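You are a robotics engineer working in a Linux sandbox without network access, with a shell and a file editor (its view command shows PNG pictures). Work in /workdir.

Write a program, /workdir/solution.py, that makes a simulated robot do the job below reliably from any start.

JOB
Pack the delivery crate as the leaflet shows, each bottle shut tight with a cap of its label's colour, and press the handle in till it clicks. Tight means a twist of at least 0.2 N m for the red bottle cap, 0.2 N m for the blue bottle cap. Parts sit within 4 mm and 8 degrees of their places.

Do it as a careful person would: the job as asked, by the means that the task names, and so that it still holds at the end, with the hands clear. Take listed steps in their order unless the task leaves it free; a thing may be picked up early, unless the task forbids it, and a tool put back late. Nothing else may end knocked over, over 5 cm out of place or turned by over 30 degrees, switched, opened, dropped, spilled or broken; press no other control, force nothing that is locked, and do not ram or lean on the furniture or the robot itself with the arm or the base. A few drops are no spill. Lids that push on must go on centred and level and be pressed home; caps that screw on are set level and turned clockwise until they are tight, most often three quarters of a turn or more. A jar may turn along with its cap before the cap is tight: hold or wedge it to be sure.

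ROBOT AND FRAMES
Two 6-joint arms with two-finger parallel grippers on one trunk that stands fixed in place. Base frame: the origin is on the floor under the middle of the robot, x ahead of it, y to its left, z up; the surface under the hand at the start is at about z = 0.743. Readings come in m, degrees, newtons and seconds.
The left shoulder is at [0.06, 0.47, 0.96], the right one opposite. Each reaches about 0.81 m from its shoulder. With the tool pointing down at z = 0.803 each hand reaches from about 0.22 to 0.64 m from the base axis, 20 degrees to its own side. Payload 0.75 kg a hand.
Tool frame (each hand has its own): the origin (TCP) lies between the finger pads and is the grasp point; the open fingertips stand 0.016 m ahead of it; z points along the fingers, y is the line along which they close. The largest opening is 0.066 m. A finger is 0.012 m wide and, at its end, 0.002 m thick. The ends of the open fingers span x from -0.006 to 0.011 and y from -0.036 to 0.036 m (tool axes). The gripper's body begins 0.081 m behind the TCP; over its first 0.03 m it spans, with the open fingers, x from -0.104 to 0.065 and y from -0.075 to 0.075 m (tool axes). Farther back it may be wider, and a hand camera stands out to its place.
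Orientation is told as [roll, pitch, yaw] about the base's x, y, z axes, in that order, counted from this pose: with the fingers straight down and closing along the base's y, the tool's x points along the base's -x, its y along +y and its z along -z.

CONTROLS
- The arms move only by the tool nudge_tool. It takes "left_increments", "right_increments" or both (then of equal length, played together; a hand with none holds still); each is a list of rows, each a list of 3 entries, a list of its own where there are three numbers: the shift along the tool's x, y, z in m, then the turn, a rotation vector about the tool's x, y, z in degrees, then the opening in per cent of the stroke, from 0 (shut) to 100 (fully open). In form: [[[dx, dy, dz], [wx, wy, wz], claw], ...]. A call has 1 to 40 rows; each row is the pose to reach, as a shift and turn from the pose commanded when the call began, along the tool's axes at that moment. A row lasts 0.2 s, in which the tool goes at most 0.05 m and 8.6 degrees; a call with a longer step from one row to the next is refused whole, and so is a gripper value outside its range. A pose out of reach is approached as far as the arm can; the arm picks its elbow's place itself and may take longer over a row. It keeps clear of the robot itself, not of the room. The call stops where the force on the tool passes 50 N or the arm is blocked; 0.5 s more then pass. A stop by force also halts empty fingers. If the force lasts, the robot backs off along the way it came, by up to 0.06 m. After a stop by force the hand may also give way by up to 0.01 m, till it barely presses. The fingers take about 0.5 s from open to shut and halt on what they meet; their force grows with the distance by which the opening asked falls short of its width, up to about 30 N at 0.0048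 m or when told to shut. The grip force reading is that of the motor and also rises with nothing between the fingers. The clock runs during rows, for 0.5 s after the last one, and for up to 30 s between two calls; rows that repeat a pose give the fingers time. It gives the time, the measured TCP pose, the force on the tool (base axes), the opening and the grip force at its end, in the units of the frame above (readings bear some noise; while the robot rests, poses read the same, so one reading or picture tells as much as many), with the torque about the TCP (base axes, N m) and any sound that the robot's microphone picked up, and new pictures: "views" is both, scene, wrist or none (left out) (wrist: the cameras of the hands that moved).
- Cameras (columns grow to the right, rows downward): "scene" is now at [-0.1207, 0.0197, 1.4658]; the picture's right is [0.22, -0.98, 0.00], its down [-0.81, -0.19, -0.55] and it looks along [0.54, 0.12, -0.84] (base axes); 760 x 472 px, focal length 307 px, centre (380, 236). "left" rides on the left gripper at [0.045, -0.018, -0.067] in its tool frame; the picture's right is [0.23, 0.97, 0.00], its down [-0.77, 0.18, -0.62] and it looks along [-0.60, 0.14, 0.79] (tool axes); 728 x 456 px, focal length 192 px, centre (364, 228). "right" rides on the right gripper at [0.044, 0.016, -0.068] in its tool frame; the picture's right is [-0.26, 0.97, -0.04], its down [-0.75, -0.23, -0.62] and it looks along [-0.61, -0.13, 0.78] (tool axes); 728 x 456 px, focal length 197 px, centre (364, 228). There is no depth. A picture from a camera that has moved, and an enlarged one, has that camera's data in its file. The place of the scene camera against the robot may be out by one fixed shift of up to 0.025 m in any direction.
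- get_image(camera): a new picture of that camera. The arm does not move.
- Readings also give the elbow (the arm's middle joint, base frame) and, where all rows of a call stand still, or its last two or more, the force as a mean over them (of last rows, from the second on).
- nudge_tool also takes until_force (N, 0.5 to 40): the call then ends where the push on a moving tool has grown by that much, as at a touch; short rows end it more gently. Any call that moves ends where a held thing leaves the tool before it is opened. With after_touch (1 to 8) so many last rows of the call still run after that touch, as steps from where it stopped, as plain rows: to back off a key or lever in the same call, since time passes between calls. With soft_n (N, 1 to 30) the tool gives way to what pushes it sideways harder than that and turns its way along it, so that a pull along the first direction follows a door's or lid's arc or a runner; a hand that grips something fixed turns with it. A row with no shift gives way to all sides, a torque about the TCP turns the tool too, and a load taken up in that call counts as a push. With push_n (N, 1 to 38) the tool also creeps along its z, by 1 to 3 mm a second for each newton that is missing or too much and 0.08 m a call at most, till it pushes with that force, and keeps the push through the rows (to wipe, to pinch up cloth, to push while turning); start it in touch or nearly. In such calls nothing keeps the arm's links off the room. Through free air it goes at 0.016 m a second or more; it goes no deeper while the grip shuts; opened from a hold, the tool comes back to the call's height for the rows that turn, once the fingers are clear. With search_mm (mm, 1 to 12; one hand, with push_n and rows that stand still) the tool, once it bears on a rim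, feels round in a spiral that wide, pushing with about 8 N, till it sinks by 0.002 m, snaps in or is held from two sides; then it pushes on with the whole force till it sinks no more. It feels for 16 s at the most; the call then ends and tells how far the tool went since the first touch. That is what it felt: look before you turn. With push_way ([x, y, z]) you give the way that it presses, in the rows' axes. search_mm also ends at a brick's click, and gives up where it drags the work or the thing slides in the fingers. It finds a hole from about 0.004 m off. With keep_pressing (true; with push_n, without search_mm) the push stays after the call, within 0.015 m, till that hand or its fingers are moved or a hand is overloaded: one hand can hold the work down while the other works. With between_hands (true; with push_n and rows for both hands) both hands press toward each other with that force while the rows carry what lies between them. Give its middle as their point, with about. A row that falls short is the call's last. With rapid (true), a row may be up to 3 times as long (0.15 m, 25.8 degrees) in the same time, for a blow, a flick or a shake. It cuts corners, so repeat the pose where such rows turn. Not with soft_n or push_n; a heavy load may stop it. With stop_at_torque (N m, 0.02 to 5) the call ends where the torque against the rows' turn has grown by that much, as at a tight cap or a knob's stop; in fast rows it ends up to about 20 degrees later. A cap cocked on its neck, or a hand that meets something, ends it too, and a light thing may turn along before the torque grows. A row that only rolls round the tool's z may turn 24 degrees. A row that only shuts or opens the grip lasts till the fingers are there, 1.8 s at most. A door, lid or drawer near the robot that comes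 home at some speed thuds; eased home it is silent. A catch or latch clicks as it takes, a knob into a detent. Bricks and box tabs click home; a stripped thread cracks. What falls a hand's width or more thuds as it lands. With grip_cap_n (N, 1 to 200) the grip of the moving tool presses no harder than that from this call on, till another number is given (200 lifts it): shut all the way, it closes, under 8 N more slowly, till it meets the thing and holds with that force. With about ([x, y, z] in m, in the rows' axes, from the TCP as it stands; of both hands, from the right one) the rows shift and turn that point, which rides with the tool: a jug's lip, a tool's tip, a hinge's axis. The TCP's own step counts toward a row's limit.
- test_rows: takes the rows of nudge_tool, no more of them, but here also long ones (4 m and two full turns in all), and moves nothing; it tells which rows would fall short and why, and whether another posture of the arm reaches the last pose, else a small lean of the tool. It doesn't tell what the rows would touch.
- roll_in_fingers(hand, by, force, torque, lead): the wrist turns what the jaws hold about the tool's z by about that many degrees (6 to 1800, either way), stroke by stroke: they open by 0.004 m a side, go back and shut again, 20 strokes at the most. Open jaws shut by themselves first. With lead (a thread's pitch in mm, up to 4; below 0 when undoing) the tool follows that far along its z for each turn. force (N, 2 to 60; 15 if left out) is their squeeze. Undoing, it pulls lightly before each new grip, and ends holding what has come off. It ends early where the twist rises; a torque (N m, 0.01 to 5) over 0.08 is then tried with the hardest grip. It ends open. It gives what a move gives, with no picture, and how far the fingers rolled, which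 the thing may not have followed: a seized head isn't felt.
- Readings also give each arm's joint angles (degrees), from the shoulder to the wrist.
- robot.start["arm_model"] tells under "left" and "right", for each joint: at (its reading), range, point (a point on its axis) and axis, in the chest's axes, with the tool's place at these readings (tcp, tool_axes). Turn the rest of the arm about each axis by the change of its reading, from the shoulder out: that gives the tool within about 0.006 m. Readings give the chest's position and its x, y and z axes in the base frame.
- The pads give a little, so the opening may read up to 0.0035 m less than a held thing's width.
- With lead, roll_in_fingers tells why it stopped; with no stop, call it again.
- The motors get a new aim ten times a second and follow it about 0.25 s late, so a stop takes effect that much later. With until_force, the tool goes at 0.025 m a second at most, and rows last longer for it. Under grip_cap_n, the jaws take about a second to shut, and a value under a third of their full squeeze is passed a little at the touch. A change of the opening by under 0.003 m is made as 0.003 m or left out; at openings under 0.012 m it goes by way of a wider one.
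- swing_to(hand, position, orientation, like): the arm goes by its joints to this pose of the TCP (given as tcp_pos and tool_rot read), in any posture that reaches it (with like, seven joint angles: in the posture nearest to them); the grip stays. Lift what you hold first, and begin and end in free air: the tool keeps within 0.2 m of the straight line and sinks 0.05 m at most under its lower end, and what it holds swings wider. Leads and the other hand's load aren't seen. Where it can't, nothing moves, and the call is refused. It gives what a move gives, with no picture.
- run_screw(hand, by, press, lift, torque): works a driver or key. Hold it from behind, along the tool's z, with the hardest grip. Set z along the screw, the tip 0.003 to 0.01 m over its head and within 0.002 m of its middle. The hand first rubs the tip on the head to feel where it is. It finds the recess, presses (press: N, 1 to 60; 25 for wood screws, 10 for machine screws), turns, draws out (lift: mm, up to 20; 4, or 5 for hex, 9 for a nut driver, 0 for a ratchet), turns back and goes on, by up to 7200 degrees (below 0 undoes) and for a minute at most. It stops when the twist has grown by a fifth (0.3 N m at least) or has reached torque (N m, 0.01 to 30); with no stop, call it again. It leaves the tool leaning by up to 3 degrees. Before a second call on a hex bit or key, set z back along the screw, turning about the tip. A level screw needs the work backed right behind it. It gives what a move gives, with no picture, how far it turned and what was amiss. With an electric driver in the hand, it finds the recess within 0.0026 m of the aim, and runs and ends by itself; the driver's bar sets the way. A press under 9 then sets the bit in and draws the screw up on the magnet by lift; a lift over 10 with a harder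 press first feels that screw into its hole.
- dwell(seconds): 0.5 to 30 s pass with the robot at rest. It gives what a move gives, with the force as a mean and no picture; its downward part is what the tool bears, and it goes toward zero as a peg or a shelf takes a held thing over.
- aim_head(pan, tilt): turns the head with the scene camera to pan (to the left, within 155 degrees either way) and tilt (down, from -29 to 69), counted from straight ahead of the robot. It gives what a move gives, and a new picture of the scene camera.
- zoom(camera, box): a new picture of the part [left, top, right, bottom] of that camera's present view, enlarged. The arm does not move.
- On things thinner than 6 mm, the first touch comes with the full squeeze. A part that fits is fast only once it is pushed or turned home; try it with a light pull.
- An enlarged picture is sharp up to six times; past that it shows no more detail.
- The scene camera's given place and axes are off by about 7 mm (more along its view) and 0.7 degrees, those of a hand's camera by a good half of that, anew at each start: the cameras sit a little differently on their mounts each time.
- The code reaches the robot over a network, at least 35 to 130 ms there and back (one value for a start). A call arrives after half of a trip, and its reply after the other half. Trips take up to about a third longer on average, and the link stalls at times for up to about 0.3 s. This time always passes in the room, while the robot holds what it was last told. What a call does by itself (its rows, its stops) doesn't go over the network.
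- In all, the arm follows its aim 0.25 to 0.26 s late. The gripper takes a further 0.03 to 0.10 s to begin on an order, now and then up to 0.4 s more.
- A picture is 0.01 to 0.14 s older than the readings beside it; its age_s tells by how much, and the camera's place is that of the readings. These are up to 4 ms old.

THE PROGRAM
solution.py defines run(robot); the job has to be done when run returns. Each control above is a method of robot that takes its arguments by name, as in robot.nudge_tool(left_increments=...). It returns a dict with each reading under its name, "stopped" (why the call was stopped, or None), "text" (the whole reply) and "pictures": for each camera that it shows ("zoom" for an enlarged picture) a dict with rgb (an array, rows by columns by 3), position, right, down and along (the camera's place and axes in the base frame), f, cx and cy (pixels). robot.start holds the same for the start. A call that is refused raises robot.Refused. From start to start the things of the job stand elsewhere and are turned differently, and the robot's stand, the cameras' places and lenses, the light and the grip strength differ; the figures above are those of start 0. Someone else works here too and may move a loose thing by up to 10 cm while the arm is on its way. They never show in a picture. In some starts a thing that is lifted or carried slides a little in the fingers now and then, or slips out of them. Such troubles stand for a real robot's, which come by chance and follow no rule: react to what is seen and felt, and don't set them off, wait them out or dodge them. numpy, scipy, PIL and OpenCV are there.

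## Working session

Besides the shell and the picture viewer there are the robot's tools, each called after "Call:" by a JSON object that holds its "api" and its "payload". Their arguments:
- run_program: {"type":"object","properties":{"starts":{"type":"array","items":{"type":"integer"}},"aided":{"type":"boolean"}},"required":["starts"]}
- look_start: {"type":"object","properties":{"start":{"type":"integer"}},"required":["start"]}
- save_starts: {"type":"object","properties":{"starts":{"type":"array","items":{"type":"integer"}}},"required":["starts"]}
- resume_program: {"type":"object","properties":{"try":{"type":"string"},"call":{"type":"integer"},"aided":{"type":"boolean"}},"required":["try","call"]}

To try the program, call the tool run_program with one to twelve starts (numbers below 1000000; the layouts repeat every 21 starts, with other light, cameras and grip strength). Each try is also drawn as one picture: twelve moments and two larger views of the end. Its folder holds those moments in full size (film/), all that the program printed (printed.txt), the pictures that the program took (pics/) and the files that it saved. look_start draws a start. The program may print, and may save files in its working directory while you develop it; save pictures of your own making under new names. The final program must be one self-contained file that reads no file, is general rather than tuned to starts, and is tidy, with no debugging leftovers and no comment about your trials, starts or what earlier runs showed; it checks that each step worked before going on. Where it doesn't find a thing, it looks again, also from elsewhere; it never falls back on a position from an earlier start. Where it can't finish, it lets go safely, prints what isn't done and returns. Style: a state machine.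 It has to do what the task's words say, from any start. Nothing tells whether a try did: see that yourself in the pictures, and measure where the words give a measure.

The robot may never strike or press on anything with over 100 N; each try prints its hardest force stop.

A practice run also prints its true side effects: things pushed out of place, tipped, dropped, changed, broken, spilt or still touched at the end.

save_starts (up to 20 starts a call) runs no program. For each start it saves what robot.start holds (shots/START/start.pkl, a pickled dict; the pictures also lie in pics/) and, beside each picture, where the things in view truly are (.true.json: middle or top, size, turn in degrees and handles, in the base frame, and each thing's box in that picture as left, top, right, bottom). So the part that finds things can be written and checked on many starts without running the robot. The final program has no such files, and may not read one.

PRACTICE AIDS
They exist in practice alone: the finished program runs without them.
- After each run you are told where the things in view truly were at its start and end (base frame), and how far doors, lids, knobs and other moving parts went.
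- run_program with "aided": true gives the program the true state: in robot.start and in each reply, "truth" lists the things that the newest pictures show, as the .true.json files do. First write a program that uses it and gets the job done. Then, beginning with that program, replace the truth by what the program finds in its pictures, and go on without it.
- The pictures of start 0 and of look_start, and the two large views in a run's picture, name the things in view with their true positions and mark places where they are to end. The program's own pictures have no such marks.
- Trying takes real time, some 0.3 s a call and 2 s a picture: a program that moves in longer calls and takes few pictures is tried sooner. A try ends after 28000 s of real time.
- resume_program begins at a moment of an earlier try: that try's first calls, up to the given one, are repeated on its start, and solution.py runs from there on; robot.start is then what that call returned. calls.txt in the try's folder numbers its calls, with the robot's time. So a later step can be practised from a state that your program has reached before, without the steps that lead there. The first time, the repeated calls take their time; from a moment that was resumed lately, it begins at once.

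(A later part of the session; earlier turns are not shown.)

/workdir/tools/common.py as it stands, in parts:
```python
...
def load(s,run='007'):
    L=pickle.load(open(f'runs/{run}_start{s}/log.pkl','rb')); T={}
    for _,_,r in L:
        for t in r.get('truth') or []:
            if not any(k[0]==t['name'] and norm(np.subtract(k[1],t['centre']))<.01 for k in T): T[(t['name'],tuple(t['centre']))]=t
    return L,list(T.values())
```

```bash
cd /workdir && cat src/job.py
```

```text
# ---------------------------------------------------------------- the job

PATIENCE = 6
TIGHT, CAP_PITCH = 0.2, 3 * MM


@dataclass(eq=False)
class Seat:
    """A place that the leaflet shows: in mm on the crate or on another seat's thing, and how deep the part goes in."""
    shape: Shape
    at: tuple
    yaw: float
    depth: float
    drop: float
    host: "Seat" = None
    thing: Body = None
    done: bool = False
    rounds: int = 0


def leaflet():
    """The leaflet's steps in their order, each with its seats."""
    bottles = [Seat(BOTTLE[colour], (48 * end, 30.8 * s, FLOOR), 0, 56, 105) for colour, end in ((RED, -1), (BLUE, 1)) for s in (-1, 1)]
    return [[Seat(LONG_DIVIDER, (0, 0, FLOOR), 0, 56, 72)],
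            [Seat(SHORT_DIVIDER, (17 * s, 0, FLOOR), 90 * DEG, 56, 72) for s in (-1, 1)],
            [Seat(ICE_PACK, (0, 30.8 * s, FLOOR), 90 * DEG, 56, 72) for s in (-1, 1)],
            bottles,
            [Seat(CAP[bottle.shape.colour], (0, 0, 127), 0, 11, 30, bottle) for bottle in bottles],
            [Seat(HANDLE, (0, 0, 27.5), 0, 38, 58)]]


def slip_spread(shape, first=False):
    """How a held thing may lie off its supposed pose, in the tool's axes."""
    flat = np.r_[3 * MM, 0.3 * MM * first, 3 * MM, 0.6 * DEG * first, 4 * DEG, 0.4 * DEG * first]
    return flat if shape in DIVIDERS else np.maximum(flat, loose(0.5 * MM, 2 * DEG))


class Job:
    """The state machine. Each state is a method that gives the next one."""

    def __init__(self, robot):
        self.rig = Rig(robot)
        self.place = Workplace(self.rig)
        self.planner = Planner(self.place)
        self.steps, self.seat, self.carry = leaflet(), None, None
        self.seats, self.tries, self.giving_up, self.unfound = sum(self.steps, []), 0, False, set()

    @property
    def arm(self):
        return self.carry.grip.arm

    @property
    def mm(self):
        return MM * self.place.crate.scale

    def host_of(self, seat):
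        return seat.host.thing if seat.host else self.place.crate

    def goals_for(self, seat):
        count = seat.shape.symmetry or 24
        return [Frame(upright(*np.multiply(seat.at, self.mm), seat.yaw + 2 * math.pi * k / count), self.host_of(seat))
                for k in range(count)]

    def loose_things(self, shape):
        return [thing for thing in self.place.all_of(shape) if all(thing is not seat.thing for seat in self.seats)]

    def travel(self, arm, q):
        arm.trim = np.eye(4)
        arm.follow(self.planner.route(arm, q))

    def park(self, arm):
        if not arm.at_home:
            self.travel(arm, arm.home)
            if not arm.load:
                arm.set_jaws(STROKE)

    def hand_at(self, height, shift=0.0, dip=0.0):
        """The hand's pose that holds the load so high over its goal, shifted and dipping toward the goal's x."""
        return shifted(self.carry.goal.pose, Z * height) @ pose(X * shift, rot(Y * dip)) @ inverse(self.arm.load.T)

    def load_offset(self):
        return step_to(self.carry.goal.pose, self.carry.thing.pose)

    def run(self, state):
        setbacks = collections.Counter()
        while state:
            try:
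                state = state()
            except Setback as setback:
                print(f"{state.__name__}: {setback}")
                setbacks[self.seat] += 1
                self.planner.failed += [self.carry] * (state in (self.grasp, self.bring, self.enter, self.sink))
                self.giving_up = setbacks[self.seat] >= PATIENCE
                state = self.recover if setbacks[self.seat] < PATIENCE + 3 else self.report

    def survey(self):
        for arm in self.rig.arms:
            arm.follow(arm.sweep(arm.q, arm.home))
        self.place.survey()
        return self.plan

    def unblocking(self, thing):
        """A carry that takes away what keeps the hands from a thing, or None."""
        place = self.place
        movable = [other for other in place.things if other.parent is place.table and other is not thing and other.shape in SMALL_THINGS]
        for other in sorted(movable + [place.crate] * (not self.steps[0][0].thing), key=lambda other: other.gap(thing, 0.2))[:4]:
            if self.planner.can_take(thing, place.obstacles(thing, other)) and (carry := self.planner.set_aside(other, thing)):
                return carry
        return None

    def clearing(self):
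        """A carry that frees a cap which no hand could take once the bottles stand in the crate, or None."""
        place, planner = self.place, self.planner
        if any(seat.thing for seat in self.steps[3]):
            return None
        bottles = [Body(seat.shape, self.goals_for(seat)[0].T, place.crate, place.crate.scale) for seat in self.steps[3]]
        for cap in self.loose_things(CAP[RED]) + self.loose_things(CAP[BLUE]):
            later = [thing for thing in place.obstacles(cap) if thing.shape not in (ICE_PACK, *DIVIDERS, *BOTTLE.values())]
            if not planner.can_take(cap, later + bottles) and (carry := planner.set_aside(cap, place.crate) or self.unblocking(cap)):
                return carry
        return None

    def filling(self, seat, things):
        """The best carry that fills a seat with one of the things or brings one nearer to it, or None."""
        planner, aim = self.planner, (self.goals_for(seat), seat.drop * self.mm)
        carries = [planner.carry(thing, *aim, 6 * (thing.shape in SMALL_THINGS and lean_of(thing.pose) > 20 * DEG)) for thing in things]
        if not any(carry and carry.cost < 4 for carry in carries):
            carries += [planner.relay(thing, *aim, seat.shape not in SMALL_THINGS or lean_of(thing.pose) > 2.5) for thing in things]
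        if not any(carries):
            carries = [planner.fetch(thing) or self.unblocking(thing) for thing in things]
        return min(filter(None, carries), key=lambda carry: carry.cost, default=None)

    def plan(self):
        seats = next(filter(None, ([seat for seat in step if not seat.done] for step in self.steps)), None)
        if not seats or self.giving_up:
            return self.inspect
        self.seat = max(seats, key=lambda seat: bool(seat.thing) + min(norm(self.goals_for(seat)[0].pose[:3, 3] - arm.shoulder)
                                                                       for arm in self.rig.arms))
        if self.seat.thing:
            return self.tighten if self.seat.host else self.press
        self.place.take_stock(self.place.glance())
        if set(self.place.missing()) - self.unfound:
            return self.search
        if strays := self.place.strays():
            self.carry = self.filling(self.seat, [thing for thing in strays if thing.shape is self.seat.shape]) or self.planner.set_aside(strays[0], self.place.crate)
        else:
            self.carry = self.clearing() or self.filling(self.seat, self.loose_things(self.seat.shape))
        self.seat.rounds += 1
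        if not self.carry or self.seat.rounds > 2 * PATIENCE:
            raise Setback(f"no hand can bring the {self.seat.shape.name}")
        return self.approach

    def search(self):
        for arm in self.rig.arms:
            self.park(arm)
        for effort in range(4):
            if self.place.missing() and (effort < 2 or self.seat.shape in self.place.missing()):
                self.place.search(effort)
        self.unfound = set(self.place.missing())
        if not self.loose_things(self.seat.shape):
            self.unfound = set()
            raise Setback(f"the {self.seat.shape.name} is not in sight")
        return self.plan

    def approach(self):
        arm, thing, grip = self.arm, self.carry.thing, self.carry.grip
        other = self.rig.other(arm)
        if not other.load:
            self.park(other)
        arm.opening = grip.opening
        self.travel(arm, arm.joints(backed_off(thing.pose @ grip.T, STANDOFF)))
        level = not other.load and np.abs(thing.pose[2, :3]).max() > math.cos(1 * DEG)
        turn = 3 * DEG * (thing.shape.symmetry > 0 or abs(thing.pose[2, 2]) < 0.5)
        before = thing.skin
        if self.place.sight(arm, thing, sliding(3 * MM, turn, 0.5 * MM) if level else loose(2 * MM, 2 * DEG)) < 0.45:
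            if not other.load:
                self.place.lose(thing)
            raise Setback(f"the {thing.shape.name} is not where it was")
        return self.grasp if other.load or np.abs(thing.skin - before).max() < 5 * MM else self.plan

    def grasp(self):
        arm, thing, grip = self.arm, self.carry.thing, self.carry.grip
        T, giver, origin = thing.pose @ grip.T, self.rig.other(arm), Frame(thing.T, thing.parent)
        arm.glide(backed_off(T, 0.03), T, speed=0.04)
        if not -4.5 * MM < arm.set_jaws(0) - grip.width < 2.5 * MM + 0.012 * (thing.shape is ICE_PACK):
            raise Setback(f"the fingers missed the {thing.shape.name}")
        thing.put(thing.pose, arm.hand)
        thing.T[1, 3] -= apply(thing.T @ grip.T, PAD)[1]
        arm.load = thing
        if giver.load:
            self.let_go(giver, 0.02)
            self.park(giver)
        else:
            arm.glide(shifted(arm.hand.T, 0.025 * Z), speed=0.05)
        self.place.sight(arm, thing, slip_spread(thing.shape, True))
        askew = norm((apply(thing.pose @ grip.T, PAD) - apply(arm.hand.T, PAD))[:2]) > 5.5 * MM
        if askew and thing.shape in BOTTLE.values() and lean_of(origin.pose) < 5 * DEG:
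            self.carry.goal = origin
            return self.set_down
        return self.bring

    def bring(self):
        self.travel(self.arm, self.arm.joints(self.hand_at(0 if self.carry.onward else self.hover)))
        if self.carry.onward:
            self.carry = self.carry.onward
            return self.approach
        self.tries, self.rig.clicked = 0, False
        return self.enter if self.depth else self.set_down

    @property
    def depth(self):
        return self.seat.depth * self.mm if self.carry.goal.rides_on(self.place.crate) else 0.0

    @property
    def hover(self):
        return self.depth + 16 * MM

    def look_at_load(self):
        return self.place.sight(self.arm, self.arm.load, slip_spread(self.arm.load.shape), *[self.place.crate] * bool(self.depth))

    def again(self, state, trouble):
        self.tries += 1
        if self.tries > 4:
            raise Setback(f"the {self.carry.thing.shape.name} {trouble}")
        return state

    def set_down(self):
        self.look_at_load()
        self.arm.glide(self.hand_at(0), speed=0.02)
        self.arm.glide(self.hand_at(-1 * MM), speed=0.002, press=3)
        return self.release

    def foot_height(self):
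        """How high the highest corner of the load's foot is over the goal."""
        load = self.carry.thing
        foot = load.shape.corners[load.shape.corners[:, 2] < load.shape.low[2] + 1 * MM]
        return load.point(foot)[:, 2].max() - self.carry.goal.pose[2, 3]

    def enter(self):
        """Bring the load's foot past the rim. A divider turns in the fingers if its far end catches, so that end leads, clear of its wall."""
        arm, depth = self.arm, self.depth
        self.look_at_load()
        far_end = -math.copysign(arm.load.shape in DIVIDERS, apply(inverse(arm.load.T), PAD)[0])

        def at(height, lead):
            dip = 2.5 * MM * lead * far_end
            return self.hand_at(depth + height * MM + abs(dip), -1.6 * MM * lead * far_end, dip / arm.load.shape.high[0])

        for poses in ([at(10, 1)], [at(3, 1)], [at(-5, 1), at(-7, 0.5), at(-11, 0)]):
            arm.glide(*poses, speed=0.012)
        self.look_at_load()
        if self.foot_height() < depth - 4.5 * MM:
            return self.sink
        arm.glide(shifted(arm.hand.T, 0.015 * Z), self.hand_at(self.hover), speed=0.04)
        return self.again(self.enter, "catches on the rim")

    def sink(self):
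        """Lower the load in steps till it bears on its seat."""
        arm = self.arm
        for height in np.linspace(self.load_offset()[2], 0, 2 + int(max(0, self.load_offset()[2]) / 0.016))[1:]:
            arm.glide(self.hand_at(height), speed=0.025)
            if self.load_offset()[2] > height + 6 * MM:
                break
        else:
            arm.glide(self.hand_at(-2 * MM), speed=0.005, press=4)
        self.look_at_load()
        if self.foot_height() < 3 * MM:
            return self.release
        arm.glide(shifted(self.hand_at(self.foot_height() + 5 * MM), rot(Z * 2.4 * self.tries) @ X * 1.5 * MM), speed=0.02)
        return self.again(self.sink, "does not go home")

    def let_go(self, arm, play):
        arm.load = None
        arm.follow([arm.q])
        arm.set_jaws(arm.width + play)
        arm.glide(backed_off(arm.hand.T, STANDOFF), speed=0.06)

    def release(self):
        arm, thing, goal = self.arm, self.carry.thing, self.carry.goal
        thing.put(shifted(goal.pose, Z * max(0, self.load_offset()[2])) if self.depth else self.place.laid_down(thing), goal.parent)
        self.let_go(arm, 0.012)
        if self.depth:
            self.seat.thing, self.seat.done = thing, thing.shape in (ICE_PACK, *DIVIDERS, *BOTTLE.values())
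            self.check_seat(arm)
        else:
            self.place.sight(arm, thing, sliding(3 * MM, 3 * DEG))
        return self.plan

    def tighten(self):
        """Screw a cap down stroke by stroke, till the twist is far over the mark, or over it while the pads slip or the crate turns."""
        cap = self.seat.thing
        arm, first, stroke = self.planner.stroke(cap)

        def at(angle, rise=0.0):
            return pose(cap.point(pinch_point(cap)) + Z * rise, rot(-Z * angle * DEG)) @ first

        def turn(start, end, pitch=0.0):
            angles = np.linspace(start, end, 2 + int(abs(end - start) / 8))[1:]
            arm.follow([arm.joints(at(angle, -pitch * (0.3 + angle / 360))) for angle in angles])
            return arm.twist

        def sunk():
            return self.goals_for(self.seat)[0].T[2, 3] - cap.T[2, 3]

        self.park(self.rig.other(arm))
        arm.opening = CAP_OPENING
        self.travel(arm, arm.joints(at(0, 0.025)))
        self.check_seat(arm)
        arm.glide(at(0), speed=0.03)
        crate, friction, turned, stiff, tight = self.place.crate.pose, [], 0, [], False
        while not tight:
            if turned > 900:
                raise Setback(f"the {cap.shape.name} does not get tight")
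            friction.append(turn(0, 5))
            if abs(arm.set_jaws(0) - 35 * self.mm) > 4 * MM:
                raise Setback(f"the fingers missed the {cap.shape.name}")
            angle, twist = 5, 0
            while angle < stroke and not tight:
                step = min(stroke - angle, 5 if stiff or twist > 0.6 * TIGHT else 12 if turned > 330 or sunk() > 2.8 * MM else 30)
                twist = turn(angle, angle + step, CAP_PITCH) - np.mean(friction)
                angle, turned = angle + step, turned + step
                if twist > 1.15 * TIGHT:
                    stiff.append(twist)
                    self.check_seat(arm)
                    tight = twist > 2.5 * TIGHT or len(stiff) > 9 or step_to(crate, self.place.crate.pose)[5] < -2.5 * DEG
            arm.set_jaws(CAP_OPENING)
            self.check_seat(arm)
            if not tight:
                friction.append(-turn(angle, 0))
        arm.glide(at(angle, 0.025), speed=0.05)
        if sunk() < 1.2 * MM and turned < 250:
            raise Setback(f"the {cap.shape.name} binds before it is down")
        print(f"the {cap.shape.name} is tight at {max(stiff):.2f} N m")
        self.seat.done = True
        return self.plan

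    def press(self):
        """Lean on the handle's bar with the fingertips, harder and harder, till it clicks."""
        handle = self.seat.thing
        arm, touch = self.planner.push(handle, Z * 169.8 * self.mm, 0.01)
        self.park(self.rig.other(arm))
        arm.opening = 0.01
        self.travel(arm, arm.joints(shifted(handle.pose @ touch, 0.02 * Z)))
        self.check_seat(arm)
        for height in (8 * MM, 0):
            arm.glide(shifted(handle.pose @ touch, Z * height), speed=0.02)
        for force in range(10, 43, 4):
            self.seat.done = self.rig.clicked
            arm.lean(force)
            if self.seat.done or norm(step_to(handle.pose @ touch, arm.hand.T)[:3]) > 0.012:
                break
        self.seat.done = self.rig.clicked
        arm.lean(0)
        arm.glide(shifted(arm.hand.T, 0.025 * Z), speed=0.04)
        if not self.seat.done:
            raise Setback("the handle did not click")
        print("the handle has clicked in")
        return self.plan

    def check_seat(self, arm):
        """Look at the thing in the present seat. Where it is gone or stands proud, the seat counts as empty again."""
        seat, thing = self.seat, self.seat.thing
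        shown = self.place.sight(arm, thing, sliding(0.7 * MM, 0.6 * DEG, 2.5 * MM), self.place.crate)
        offset = thing.pose[:3, 3] - self.goals_for(seat)[0].pose[:3, 3]
        if shown < 0.3 or offset[2] > 4 * MM or norm(offset) > (10 if seat.host else 5) * MM:
            seat.thing, seat.done = None, False
            if shown < 0.3:
                self.place.lose(thing)
            raise Setback(f"the {thing.shape.name} does not sit in its place")

    def recover(self):
        """After a setback: take the empty hands away, and put down what is still held."""
        if self.place.ground is None:
            return self.report if self.giving_up else self.survey
        for arm in self.rig.arms:
            if arm.load and arm.set_jaws(0) < 2.5 * MM:
                self.place.lose(arm.load)
                arm.load = None
            if not arm.load and not arm.at_home:
                arm.set_jaws(min(STROKE, arm.width + 0.012))
                arm.glide(backed_off(arm.hand.T, 0.02), speed=0.05)
                self.park(arm)
        for arm in self.rig.arms:
            if arm.load:
                self.carry = self.planner.put_back(arm)
                return self.bring
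        return self.plan

    def inspect(self):
        """With the hands clear, look once more at the parts that show."""
        for arm in self.rig.arms:
            self.park(arm)
        for self.seat in self.steps[4] + self.steps[5]:
            if self.seat.done:
                self.check_seat(self.rig.left)
        return self.report

    def report(self):
        undone = [seat.shape.name for seat in self.seats if not seat.done]
        print("not done: " + ", ".join(undone) if undone else "the crate is packed")


def run(robot):
    job = Job(robot)
    job.run(job.survey)
```

```bash
cd /workdir && cat src/workplace.py
```

```text
# ---------------------------------------------------------------- the workplace

WORK_SPACE = np.array(list(itertools.product((0.19, 0.75), (-0.40, 0.55), (0.73, 0.88))))
# Where the left hand looks around (the right one mirrors it): x, y, z, heading and tilt.
LOOKOUTS = ((0.30, 0.42, 1.02, -35, 0), (0.44, 0.38, 1.00, -105, 0), (0.45, 0.14, 1.00, -140, 0),
            (0.40, 0.04, 1.02, -40, 35), (0.29, 0.06, 1.00, 55, 0), (0.24, 0.24, 1.00, -10, 12))
GROUND_GRID = np.stack(np.meshgrid(np.arange(0, 96), np.arange(-75, 76), indexing="ij"), axis=-1) * 0.01
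UPRIGHT, ON_FACE, ON_SIDE = np.eye(3), rot(X * math.pi / 2), rot(Y * math.pi / 2)
LANDMARKS = {HANDLE: 1, ICE_PACK: 2, BOTTLE[BLUE]: 2, BOTTLE[RED]: 2, CAP[RED]: 2, CAP[BLUE]: 2}
SMALL_THINGS = ICE_PACK, *BOTTLE.values(), *CAP.values()
KIT = {CRATE: 1, **LANDMARKS, LONG_DIVIDER: 1, SHORT_DIVIDER: 2, STAND: 1}


class Workplace:
    """What stands where on the table, as the cameras tell it."""

    def __init__(self, rig):
        self.rig, self.table, self.crate, self.things = rig, Frame(pose(Z * 0.74)), None, []
        self.top, self.ground, self.last_seen = None, None, {}
        self.random = np.random.default_rng(0)

    def overview(self):
        """The scene camera's picture of the whole work space, and its four quarters enlarged."""
        box = self.rig.box_around(WORK_SPACE)
        size = (box[2:] - box[:2]) * 0.54
        corners = itertools.product(*zip(box[:2], box[2:] - size))
        return self.rig.shoot(box=box), [self.rig.shoot(box=np.r_[corner, corner + size]) for corner in corners]

    def tour(self, arm):
        """Take the hand from lookout to lookout, with a picture from each."""
        side = np.sign(arm.shoulder[1])
        for x, y, z, heading, tilt in LOOKOUTS:
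            T = pose((x, y * side, z), tool_axes(heading * side * DEG, tilt * DEG))
            arm.follow(arm.sweep(arm.q, joints_for(arm.shoulder, T)))
            yield self.rig.shoot(arm), arm.q
        arm.follow(arm.sweep(arm.q, arm.home))

    def survey(self):
        """Find everything, and learn how the cameras and arms truly stand."""
        rig = self.rig
        rig.aim_head(5, 50)
        for arm in [None] + rig.arms:
            rig.balance(arm, self.table.T[2, 3])
        overview, tiles = self.overview()
        self.learn(overview, tiles, {arm: list(self.tour(arm)) for arm in rig.arms})

    def learn(self, overview, tiles, tours):
        self.find_crate(overview, tiles)
        for shape in LANDMARKS:
            self.find(shape, overview, tiles, least=0.6)
        views = self.calibrate(tiles, tours)
        self.things = [t for t in self.things if t is self.crate or support(t, sharpest(views, t.middle), self.things)[0] > 0.4]
        for view in [overview] + views:
            for shape in KIT:
                self.find(shape, view, tiles + views)
        for thing in self.things[1:]:
            share = support(thing, sharpest(tiles + views, thing.middle), self.things)[0]
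            if share < 0.75 or thing.shape in DIVIDERS:
                self.things.remove(thing)
                for view in [overview] + sharpest(views, thing.middle, 2) * (share < 0.75):
                    self.find(thing.shape, view, tiles + views, share)
                self.things += [thing] * (thing.shape in self.missing())
        self.map_ground([overview] + views)
        return views

    def find_crate(self, view, pictures):
        crates = [crate for _, crate in hunt(CRATE, UPRIGHT, 1.0, self.table, view, pictures, [])[:3]]
        for crate in crates:
            fit(pictures, [crate], [Unknown(crate, sliding(0.01, 6 * DEG)), UnknownScale([crate], 0.05)], [], (8, 6, 4, 3, 2, 1))
        crates = [crate for crate in crates if support(crate, pictures, [])[0] > 0.5]
        if not crates:
            raise Setback("the crate is not in sight")
        self.crate = max(crates, key=lambda crate: support(crate, pictures, [])[0])
        self.things = [self.crate]

    def all_of(self, shape):
        return [thing for thing in self.things if thing.shape is shape]

    def missing(self):
        return [shape for shape, count in KIT.items() for _ in range(count - len(self.all_of(shape)))]

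    def find(self, shape, view, pictures, least=0.45):
        """Add the missing things of a shape that the view leads to."""
        while shape in self.missing():
            found = hunt(shape, ON_FACE if shape is HANDLE else UPRIGHT, self.crate.scale, self.table, view, pictures, self.things)
            found = [(share, body) for share, body in found if share > least and self.has_room(body)]
            if not found:
                return
            self.things.append(max(found, key=lambda item: item[0])[1])

    def glance(self):
        """A picture from each camera, where it is."""
        return [self.rig.shoot(box=self.rig.box_around(WORK_SPACE))] + [self.steadied(self.rig.shoot(arm)) for arm in self.rig.arms]

    def take_stock(self, views):
        """Check that the things on the table stand where they stood, and strike off those that are gone."""
        for thing in [thing for thing in self.things if thing.parent is self.table]:
            share, length = support(thing, views, self.things)
            if length > 20 and share < 0.55:
                closer = [self.close_up(None, thing)] + sharpest([view for view in views if view.eye.parent], thing.middle, 3)
                if thing is self.crate:
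                    self.track_crate(closer)
                elif self.refit(thing, sliding(4 * MM, 5 * DEG), closer) < 0.4 and support(thing, closer, self.things)[1] > 30:
                    self.lose(thing)

    def lose(self, thing):
        self.last_seen[thing.shape] = thing.middle
        self.things.remove(thing)

    def track_crate(self, pictures):
        """Follow the crate if it has been pushed or turned."""
        for spread in (sliding(5 * MM, 4 * DEG), sliding(0.02, 8 * DEG)):
            share, length = support(self.crate, pictures, self.things)
            if length > 100 and share < 0.5:
                self.refit(self.crate, spread, pictures)

    def search(self, effort):
        """Seek the missing things: at first from where the cameras are, with more effort from the lookouts and less strictly."""
        overview, tiles = self.overview()
        tours = [self.tour(arm) if effort % 2 else [(self.rig.shoot(arm), arm.q)] for arm in self.rig.arms]
        views = [self.steadied(view) for tour in tours for view, _ in tour]
        self.take_stock(tiles + views)
        missing = self.missing()
        for shape in missing:
            self.rummage(shape, tiles + views, 0.4 + 0.23 * 0.6 ** effort)
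        if effort % 2 and self.missing() != missing:
            self.map_ground([overview] + views)

    def leads(self, shape, clues):
        """Some spots where a shape's colour shows unaccounted for, those near where it was last seen first."""
        heights = self.table.T[2, 3] + np.array([4, 12, 25, 40, 60, 80, 100, 120, 145]) * MM
        grid = np.array([(x, y, z) for x, y in GROUND_GRID[ndimage.binary_closing(self.top, iterations=6)] for z in heights])
        votes = np.array([clue.at(grid, shape.colour) for clue in clues])
        promise = votes.sum(0) / (np.count_nonzero(votes, axis=0) + 2) * np.where(self.above_ground(grid) > 0, 1, 0.3)
        if shape in self.last_seen:
            promise *= 0.25 + 0.75 * np.exp(-((grid - self.last_seen[shape]) ** 2).sum(1) / 0.2 ** 2)
        while promise.max() > 0.08:
            near = np.linalg.norm(grid - grid[promise.argmax()], axis=1) < 0.015 + min(0.04, shape.radius)
            yield np.average(grid[near], 0, np.maximum(promise[near], 0) ** 3)
            promise[near] = 0

    def rummage(self, shape, pictures, least):
        """Add a thing that may have fallen any way."""
        def tried(T, flat):
            body = Body(shape, inverse(self.table.T) @ T, self.table, self.crate.scale)
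            return self.settle(body, witnesses[-5:], flat), body

        clues, found = {picture: Clues(picture, shape, self.things) for picture in pictures}, [(least, None)]
        for spot in itertools.islice(self.leads(shape, clues.values()), 5):
            witnesses, trials = sharpest(pictures, spot, 7), []
            for rest in (UPRIGHT, ON_FACE, ON_SIDE, None, None) * (len(witnesses) > 1):
                T = tumble(shape, self.crate.scale, rest, self.table.T[2, 3], spot, [clues[p] for p in witnesses], self.things, self.random)
                trials += [tried(T @ upright(0, 0, 0, turn), rest is not None) for turn in (0, math.pi / 4)[:1 + (shape.symmetry == 4)]]
            for k in range(8 * bool(trials)):
                trials.sort(key=lambda trial: -trial[0])
                if 0.35 < trials[0][0] < 0.68:
                    body, step = trials[k % 2][1], self.random.normal(size=6) * loose(7 * MM, 8 * DEG)
                    trials.append(tried(nudged(pose(body.middle), step) @ shifted(body.pose, -body.middle), False))
            found = sorted(found + trials, key=lambda trial: -trial[0])
            if found[0][0] > max(least, 0.62):
                break
        self.things += filter(None, found[0][1:])

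    def settle(self, body, pictures, flat=True):
        """Fit a body that was just found, whichever end up suits the pictures better. Gives how likely it is to lie so."""
        spread, trials = sliding(4 * MM, 6 * DEG, 2 * MM) if flat else loose(4 * MM, 6 * DEG), []
        for _ in range(2):
            seek(body, spread * loose(1.7, 1), pictures, [body], self.things, 600, body.middle)
            fit(pictures, [body], [Unknown(body, spread, body.middle)], self.things, (4, 3, 2, 1), 200)
            share, length = support(body, pictures, self.things)
            cue = -hollowness(body, pictures) if body.shape in CAP.values() else gain(body, pictures, self.things)
            trials.append((share * length / (length + 15), cue, body.T))
            body.T = body.T @ pose(2 * body.shape.middle * body.scale, rot(X * math.pi))
        share, _, body.T = max(trials, key=lambda trial: trial[abs(trials[0][0] - trials[1][0]) < 0.1])
        height, gap = body.skin[:, 2].min() - self.table.T[2, 3], min(min(body.gap(thing), thing.distance(body.point(body.shape.core)).min() * 3) for thing in self.things)
        afloat = min(gap, height if flat else gap) > 5 * MM
        return share - 0.05 * (not flat) - 0.15 * (afloat or self.above_ground(body.middle[None])[0] < 0) + 20 * min(0, height + 3 * MM, gap + 4 * MM)

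    def steadied(self, view):
        """A hand's view, with the hand fitted to the things that it shows."""
        things = [thing for thing in self.things if thing.rides_on(self.table)]
        fit([view], things, [Unknown(view.eye.parent, loose(1.2 * MM, 0.25 * DEG))], self.things, (4, 2, 1), 100)
        return view

    def has_room(self, body):
        return not any(body.overlaps(thing) for thing in self.things if {thing.shape, body.shape} - set(DIVIDERS) != {STAND})

    def locate_camera(self, arm, views):
        """Find the hand camera's place from the fingers, which alone stay sharp in a blend of its views."""
        blend = {**self.rig.lenses[arm.side], "rgb": np.mean([view.rgb / view.level for view in views], axis=0) * 130}
        picture, fingers = Picture(blend, arm.eye, 1, []), arm.parts()[:2]
        seek(arm.eye, loose(3 * MM, 0), [picture], fingers, fingers)
        fit([picture], fingers, [Unknown(arm.eye, loose(4 * MM, 0.2 * DEG))], fingers, (4, 2, 1, 1))
        arm.mount = arm.eye.T
        for view in views:
            view.eye.T = arm.mount

    def agreement(self, picture):
        outlines = [Outline(thing, picture, self.things, 150) for thing in self.things]
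        return sum(o.agreement() * o.length for o in outlines) / (sum(o.length for o in outlines) + 20)

    def align(self, view):
        """Move a view's hand till the things lie where the view shows them; tells whether they do."""
        hand, start = view.eye.parent, view.eye.parent.T
        for shift, count in ((0.012, 1200), (0.02, 4000)):
            hand.T = start
            seek(hand, loose(shift, 3 * DEG), [view], self.things, self.things, count, apply(start, -HAND * Z))
            fit([view], self.things, [Unknown(hand, loose(0.015, 3 * DEG))], self.things, (6, 4, 2, 1), 150)
            if self.agreement(view) > 0.5:
                return True
        return False

    def calibrate(self, tiles, tours):
        """Fit the arms' errors, the scene camera, the table and the things to all views at once."""
        rig, views, linkages, offsets = self.rig, [], [], []
        for arm, tour in tours.items():
            self.locate_camera(arm, [view for view, _ in tour])
            tour = [(view, q) for view, q in tour if self.align(view)]
            if len(tour) < 3:
                raise Setback(f"the {arm.side} hand's views do not match the scene")
            views += [view for view, _ in tour]
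            linkages.append(UnknownLinkage(arm.linkage, [(view.eye.parent, q) for view, q in tour]))
            offsets += [apply(arm.tool(q), -HAND * Z) - apply(view.eye.parent.T, -HAND * Z) for view, q in tour]
        for frame in [rig.head, self.table] + [view.eye.parent for view in views]:
            frame.T = shifted(frame.T, np.median(offsets, axis=0))
        for linkage in linkages:
            linkage.follow_hands()
        wobbles = [Unknown(view.eye, loose(0.4 * MM, 0.1 * DEG)) for view in views]
        for reaches in ((8, 6, 4), (3, 2, 1, 1)):
            unknowns = [Unknown(rig.head, loose(0.015, 1 * DEG)), Unknown(self.table, np.r_[0.01 * Z, 0, 0, 0]),
                        UnknownScale(self.things, 0.02)] + [Unknown(thing, sliding(5 * MM, 3 * DEG)) for thing in self.things]
            fit(tiles + views, self.things, unknowns + linkages + wobbles, self.things, reaches, 120)
        for arm in rig.arms:
            arm.hand.T = arm.tool(arm.q)
        return views

    def map_ground(self, views):
        """Note how high the strange things reach: those that hide the table and are no part of the kit."""
        def sights(places, height):
            points = np.c_[places, np.full(len(places), self.table.T[2, 3] + height)]
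            green, strange = np.zeros((2, len(points)), int)
            for view in views:
                eye, (pixels, depth) = view.eye.pose[:3, 3], view.project(points)
                rows = np.flatnonzero(view.contains(pixels) & (depth > 0.05) & (unit(points - eye)[:, 2] < -0.3))
                rows = rows[cast(eye, points[rows] - eye, self.things + view.robot_parts)[1] < 0]
                off_green = view.outside_of(GREEN, pixels[rows])
                green[rows] += off_green < -1
                strange[rows] += off_green > 1
            return green, strange

        places = GROUND_GRID.reshape(-1, 2)
        green, strange = sights(places, 0)
        self.top = ndimage.binary_fill_holes(ndimage.binary_opening(green.reshape(GROUND_GRID.shape[:2]) > 0))
        beyond_edge = self.top.cumsum(0).ravel() > 0
        covered = np.flatnonzero((strange > 4 * green) & (beyond_edge | (np.abs(places[:, 1]) > 0.58)))
        heights = np.zeros(len(places))
        for height in np.arange(0.015, 0.3, 0.015):
            heights[covered] = height
            green, strange = sights(places[covered], height)
            covered = covered[strange > 6 * green]
        self.ground = ndimage.grey_opening(heights.reshape(self.top.shape), 3)

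    def cells(self, points):
        return np.round((points[..., :2] - GROUND_GRID[0, 0]) / 0.01).astype(np.int32).clip(0, np.array(self.ground.shape, np.int32) - 1)

    def above_ground(self, points):
        return points[:, 2] - self.table.T[2, 3] - self.ground[tuple(self.cells(points).T)]

    def free_spots(self, thing, point, around, count=150):
        """Frames in which a thing could rest on the table, as it does now or set upright, with a point of it around there; and their tolls."""
        taken = np.uint8(~self.top | (self.ground > 0) | (GROUND_GRID[..., 0] < 0.2))
        for other in self.things:
            if other is not thing:
                cv2.fillConvexPoly(taken, cv2.convexHull(self.cells(other.skin)[:, ::-1].copy()), 1)
        room, random = ndimage.distance_transform_edt(1 - taken) * 0.01, np.random.default_rng(0)
        rests, spots, tolls = [self.laid_down(thing)], [], []
        rests += [pose(Z * self.table.T[2, 3])] * (thing.shape in SMALL_THINGS and lean_of(rests[0]) > 1)
        for k, rest in enumerate(rests, 1):
            rest = shifted(rest, -apply(rest, point * thing.scale) * (1, 1, 0))
            for x, y, yaw in random.normal((*around, 0), (0.09, 0.1, 9), (8000, 3)):
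                T = upright(x, y, 0, yaw) @ rest
                gap = room[tuple(self.cells(apply(T, thing.shape.skin[::3] * thing.scale)).T)].min()
                if gap > 0.015 and len(spots) < k * count:
                    spots.append(Frame(inverse(self.table.T) @ T, self.table))
                    tolls.append(3 * math.exp(-gap / 0.025) + 2 * (k < len(rests)))
        return spots, np.array(tolls)

    def strays(self):
        """The loose things that lie in or over the crate."""
        def is_over(thing):
            return (np.abs(apply(inverse(self.crate.pose), thing.skin)[:, :2]) < np.array([78, 61]) * MM * thing.scale).all(1).any()

        return [thing for thing in self.things if thing.parent is self.table and thing.shape not in (CRATE, STAND) and is_over(thing)]

    def crate_shifts(self):
        """The frames that the crate can be pushed to, none of them far."""
        spots = []
        for heading in range(0, 360, 20):
            for distance in (0.01, 0.02, 0.03, 0.04):
                moved = Body(CRATE, shifted(self.crate.T, rot(Z * heading * DEG) @ X * distance), self.table, self.crate.scale)
                if min(moved.gap(thing) for thing in self.obstacles(self.crate)) < 8 * MM:
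                    break
                spots.append(moved)
        return spots

    def laid_down(self, thing):
        """The nearest pose in which a thing rests flat on the table."""
        T = thing.pose
        k = np.abs(T[2, :3]).argmax()
        up = T[:3, k] * np.sign(T[2, k])
        R = rot(unit(np.cross(up, Z)) * math.acos(min(1.0, up[2]))) @ T[:3, :3]
        x, y, _ = thing.middle - R @ thing.shape.middle * thing.scale
        return pose((x, y, self.table.T[2, 3] - (thing.shape.corners @ R[2]).min() * thing.scale), R)

    def clearance(self, movers, obstacles, far=0.02):
        """The least gap between some bodies and the obstacles or the ground."""
        gaps = [self.above_ground(mover.skin).min() for mover in movers]
        middles, radii = np.array([o.middle for o in obstacles]), np.array([o.radius for o in obstacles])
        for mover in movers if min(gaps) > 0 else ():
            near = np.linalg.norm(middles - mover.middle, axis=1) < radii + mover.radius + far
            gaps += [mover.gap(obstacle, far) for obstacle in itertools.compress(obstacles, near)]
        return min(gaps + [far])

    def obstacles(self, *ignored):
        return [thing for thing in self.things if thing not in ignored] + [self.rig.platform]

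    def close_up(self, watcher, *things):
        points = np.vstack([thing.point(thing.shape.corners) + 0.02 * way for thing in things for way in (X, -X, Y, -Y)])
        return self.rig.shoot(watcher, self.rig.box_around(points, watcher))

    def look(self, arm, *things):
        """Pictures from the two other cameras, enlarged on these things, and from the hand's own."""
        return [self.close_up(watcher, *things) for watcher in (None, self.rig.other(arm))] + [self.rig.shoot(arm)]

    def freedom(self, thing, spread):
        """A spread in base axes and its pivot; that of a held thing is given in its hand's axes, about the pads."""
        for arm in self.rig.arms:
            if thing is arm.load:
                return np.kron(np.eye(2), arm.hand.T[:3, :3]) * spread, apply(arm.hand.T, PAD)
        return np.diag(spread), thing.middle

    def refit(self, thing, spread, pictures):
        """Fit a thing to the pictures, seeking it farther around if need be. Gives how well they bear it out."""
        def rated(handicap):
            share, length = support(thing, pictures, self.things)
            return share - handicap * (1 + 60 / (length + 1)), share, thing.T

        trials = [rated(0.01)]
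        fit(pictures, [thing], [Unknown(thing, *self.freedom(thing, spread))], self.things, (4, 2, 1, 1), 250)
        trials.append(rated(0))
        for doubtful, width in ((0.7, 2.5), (0.5, 5)):
            if max(share for _, share, _ in trials) < doubtful:
                thing.T = trials[0][2]
                wide, pivot = self.freedom(thing, width * spread)
                seek(thing, wide, pictures, [thing], self.things, round(320 * width), pivot)
                fit(pictures, [thing], [Unknown(thing, *self.freedom(thing, spread))], self.things, (3, 2, 1), 250)
                trials += [trial for trial in [rated(0.032 * width)] if trial[1] > 0.52]
        _, share, thing.T = max(trials, key=lambda trial: trial[0])
        return share

    def sight(self, arm, thing, spread, *beside):
        """Look at a thing: fit the hands to the things around it, then the thing itself. Gives how well it shows."""
        pictures = self.look(arm, thing, *beside)
        if beside:
            self.track_crate(pictures[:2])
        around = [other for other in self.things if other is not thing and other.rides_on(self.table) and other.shape not in DIVIDERS]
        around = sorted(around, key=lambda other: norm(other.middle - thing.middle) - 2 * other.radius)[:6]
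        unknowns = [Unknown(picture.eye.parent, loose(1.2 * MM, 0.25 * DEG)) for picture in pictures if picture.eye.parent]
        unknowns += [Unknown(other, sliding(2 * MM, 1 * DEG) if other in beside else sliding(0.4 * MM, 0.4 * DEG))
                     for other in around if other.parent is self.table]
        fit(pictures, around, unknowns, self.things, (4, 2, 1), 200)
        if self.refit(thing, spread, pictures) > 0.45:
            fit(pictures, around + [thing], unknowns + [Unknown(thing, *self.freedom(thing, 0.5 * spread))], self.things, (3, 1.5, 1), 200)
        arm.trim = inverse(arm.linkage.tool(arm.q)) @ arm.hand.T
        return support(thing, pictures, self.things)[0]
```

```bash
cd /workdir && python3 -c "
import pickle
s=pickle.load(open('shots/18/start.pkl','rb'))
for side in ('left','right'):
    print(side, s['arm_model'][side]['at'], s['arm_model'][side]['range'])
"; cat tools/t27.py; cat exp/trace.py exp/e11.py exp/e20.py; cat tools/ev.sh; df -h /workdir; du -sh runs
```

```text
left [16.59, -4.9, 0.0, 108.95, -0.03, 77.1, 16.46] [[-175.0, 175.0], [-104.0, 70.0], [0.0, 0.0], [2.0, 178.0], [-175.0, 175.0], [-105.0, 126.0], [-175.0, 175.0]]
right [56.52, 38.65, 0.0, 44.06, 0.04, 98.72, 56.04] [[-175.0, 175.0], [-104.0, 70.0], [0.0, 0.0], [2.0, 178.0], [-175.0, 175.0], [-105.0, 126.0], [-175.0, 175.0]]
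exec(open('/workdir/tools/dev.py').read()); exec(open('/workdir/tools/dry.py').read())
for s in map(int,sys.argv[1:]):
    job,_=load_state(f'/workdir/tmp/j{s}.pkl'); w=job.place; out='%d:'%s; t0=time.time()
    while True:
        try:
            if job.plan().__name__!='approach': break
            c=job.carry; r=dry_carry(job)
            if c.cost>3.5 or 'SEAT' not in r or 'NOWAY' in r: out+=' | %s[%.0f]%s'%(short(c.thing),c.cost,r)
            if job.depth and job.seat.host:
                a,f,n=job.planner.stroke(c.thing)
                if n<70 or lean_of(f)<145*DEG: out+=' | stroke t%.0f %d'%(180-lean_of(f)/DEG,n)
            if job.depth and job.seat.shape is HANDLE: job.planner.push(c.thing,Z*169.8*job.mm,.01)
        except Setback as e:
            out+=' | FAIL %s'%e; st=job.seat
            if not st.thing: g=job.goals_for(st)[0]; st.thing=job.loose_things(st.shape)[0]; st.thing.put(g.pose,g.parent)
            st.done=True
    print(out,'%.0fs'%(time.time()-t0),flush=True)

# ---- dev tracing: writes trace.txt, overlays and state pickles
import re, resource, traceback
def T_(*a): print(re.sub(r'-?\b0\.0\b','0',re.sub(r'\[ ','[',re.sub(r'(?<=\S) +',' ',' '.join(map(str,(_R.n,*a)))))),file=_TR,flush=True)
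def short(b): return ''.join(x[0] for x in b.shape.name.upper().split())
STATES='survey plan search approach grasp bring set_down enter sink release tighten press recover inspect report'.split()
_KEEP={}
def _wrap(cls,name,make):
    o=_KEEP.setdefault((cls,name),cls.__dict__[name]); f=make(o)
    if not isinstance(f,property): f.__name__=name
    setattr(cls,name,f)
class Halt(BaseException): pass
def instrument(R,job,pics=True,out='trace.txt',stop=lambda job,name:False,save=True):
    global _R,_TR; _R=R; _TR=open(out,'w') if out else sys.stdout
    np.set_printoptions(precision=1,floatmode='fixed'); last=[]
    def off(): return rel(job.carry.thing,job.carry.goal.pose) if job.carry else np.ones(6)*999
    def err(w,t):
        B=true_bodies(R.last.get('truth') or [],w.crate.scale); c=[b for b in B if b.shape is CRATE]; m=[b for b in B if b.shape is t.shape and norm(b.middle-t.middle)<.03]
        if not(c and m): return ''
        b=min(m,key=lambda b:norm(b.middle-t.middle)); d=((t.middle-w.crate.middle)-(np.array(b.centre)-c[0].middle))/MM
        return 'ERR %s'%d.round().astype(int) if abs(d).max()>2.2+2*(t.shape in (HANDLE,ICE_PACK)) else 'ok'
    def look(o):
        def f(*a): last[:]=o(*a); return list(last)
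        return f
    def sight(o):
        def f(w,arm,t,sp,*hosts):
            before={b:b.T for b in (t,*hosts)}; r=o(w,arm,t,sp,*hosts); tr=step_to(np.eye(4),arm.trim)[:3]/MM
            T_(' fit %.2f'%r,err(w,t),*['%s%s'%(short(b),d if b is t else d[[0,1,5]]) for b in before if abs(d:=step_to(np.eye(4),inverse(before[b])@b.T)/UN).max()>.9],*['trim',tr]*int(abs(tr).max()>2),('off %s'%off()) if job.carry and job.carry.thing is t and norm(off()[:3])<100 else '')
            if pics: cv2.imwrite('a%d.jpg'%R.n,np.hstack([overlay(p,w.things,w.things)[:456] for p in last]),[cv2.IMWRITE_JPEG_QUALITY,92])
            last.clear(); return r
        return f
    def follow(o):
        def f(a,path,**k):
            r=o(a,path,**k); e=step_to(a.tool(path[-1]),a.hand.T)/UN; near=a.load and norm(off()[:3])<100
            if abs(e).max()>3.5 or near or abs(a.force).max()>12: T_(' move',*(['off',off()] if near else ['err',e]),'F',a.force.round().astype(int),'w %.1f'%(a.width/MM))
            return r
        return f
    def set_jaws(o):
        def f(a,w):
            r=o(a,w)
            if not w: T_(' shut %.1f'%(a.width/MM))
            return r
        return f
    def twist(o):
        def f(a): v=o.fget(a); print('%.0f'%(v*100),end=' ',file=_TR); return v
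        return property(f)
    def call(o):
        def f(s,c,**k):
            r=o(s,c,**k)
            if r.get('heard') or r.get('stopped'): T_(' !!',r.get('heard') or '',r.get('stopped') or '')
            return r
        return f
    def stock(o):
        def f(w,*a):
            b={t:t.middle for t in w.things}; o(w,*a)
            for t in b:
                if t not in w.things: T_(' !! gone',short(t),(b[t]/MM).round())
                elif norm(t.middle-b[t])>3*MM: T_(' !! shifted',short(t),(t.middle-b[t])/MM)
            for t in w.things:
                if t not in b: T_(' !! found',short(t),(t.middle/MM).round(),'lean %.0f'%(lean_of(t.pose)/DEG),err(w,t))
        return f
    def state(o):
        def f(j):
            name=o.__name__; c=j.carry
            if save: save_state((j,name),'s%d.pkl'%R.n) if not os.path.exists('s%d.pkl'%R.n) else 0
            if stop(j,name): raise Halt
            T_(name.upper(),*([c.grip.arm.side,short(c.thing),'cost %.1f open %.0f'%(c.cost,c.grip.opening/MM),'tilt %.0f %.0f'%(180-lean_of(c.thing.pose@c.grip.T)/DEG,180-lean_of(c.goal.pose@c.grip.T)/DEG),j.seat.at if j.depth else 'air' if c.onward else 'table'] if name=='approach' else []))
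            try: return o(j)
            except Setback as e: T_(' !! SETBACK',e); raise
        return f
    def stroke(o):
        def f(p,cap): r=o(p,cap); T_(' stroke',r[0].side,'tilt %.0f'%(180-lean_of(r[1])/DEG),r[2]); return r
        return f
    for cls,name,make in [(Workplace,'look',look),(Workplace,'sight',sight),(Workplace,'take_stock',stock),(Workplace,'search',stock),(Arm,'follow',follow),(Arm,'set_jaws',set_jaws),(Arm,'twist',twist),(Rig,'call',call),(Planner,'stroke',stroke)]+[(Job,n,state) for n in STATES]: _wrap(cls,name,make)
def drive(R,job,state='survey'):
    try: job.run(getattr(job,state))
    except Halt: pass
    except Exception: T_('!! CRASH',traceback.format_exc()); raise
    finally:
        u=resource.getrusage(0); T_('!! end %.0fs cpu %.0fs %.0f MB'%(time.time()-R.t0,u.ru_utime+u.ru_stime,u.ru_maxrss/1024),'undone',sum(not s.done for s in job.seats))
def resume(robot,run,n,**k):
    R=Rec(robot); R.n=n; job,name=load_state(f'/workdir/runs/{run}/s{n}.pkl',R); instrument(R,job,**k); return R,job,name
def tr(R,name,near=None):
    c=[x for x in R.last.get('truth') or [] if name in x['name']]
    if near is not None and c: c=[min(c,key=lambda x:norm(np.subtract(x['centre'],near)))]
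    return [(x['centre'],x['yaw'],x['tilt']) for x in c]
def run(robot):
    R=Rec(robot); job=Job(R); instrument(R,job,pics=False); drive(R,job)
CASES=[('030_start6',559),('030_start12',424)]
def run(robot):
    def miss(c):
        j,_=load_state('/workdir/runs/%s/s%d.pkl'%c); return sum(abs(a.q-joints_for(a.shoulder,a.pose_in(robot.start))).max() for a in j.rig.arms)
    R,job,name=resume(robot,*min(CASES,key=miss),stop=lambda j,n:n=='plan' and sum(s.done for s in j.seats)>done)
    done=sum(s.done for s in job.seats); drive(R,job,name)
#!/bin/bash
# ev.sh run-prefix : important events
for d in $(ls -dv /workdir/runs/$1*); do echo "== ${d##*/}: $(grep '!!' $d/trace.txt | grep -v 'SETBACK the .* arm was stopped' | sed -E 's/^([-0-9]+ )*([0-9]+) !!/\2/; s/stopped in row ([0-9]+) \((.).* hand\): the (held thing left|arm was blocked).*/\3 r\1/; s/\.0//g; s/SETBACK the/SB/; s/ is not in sight/ unseen/' | tr '\n' '|' | tr -s ' ')"; done
Filesystem      Size  Used Avail Use% Mounted on
/dev/vda        252G   13G   69G  16% /
9.9G	runs
```

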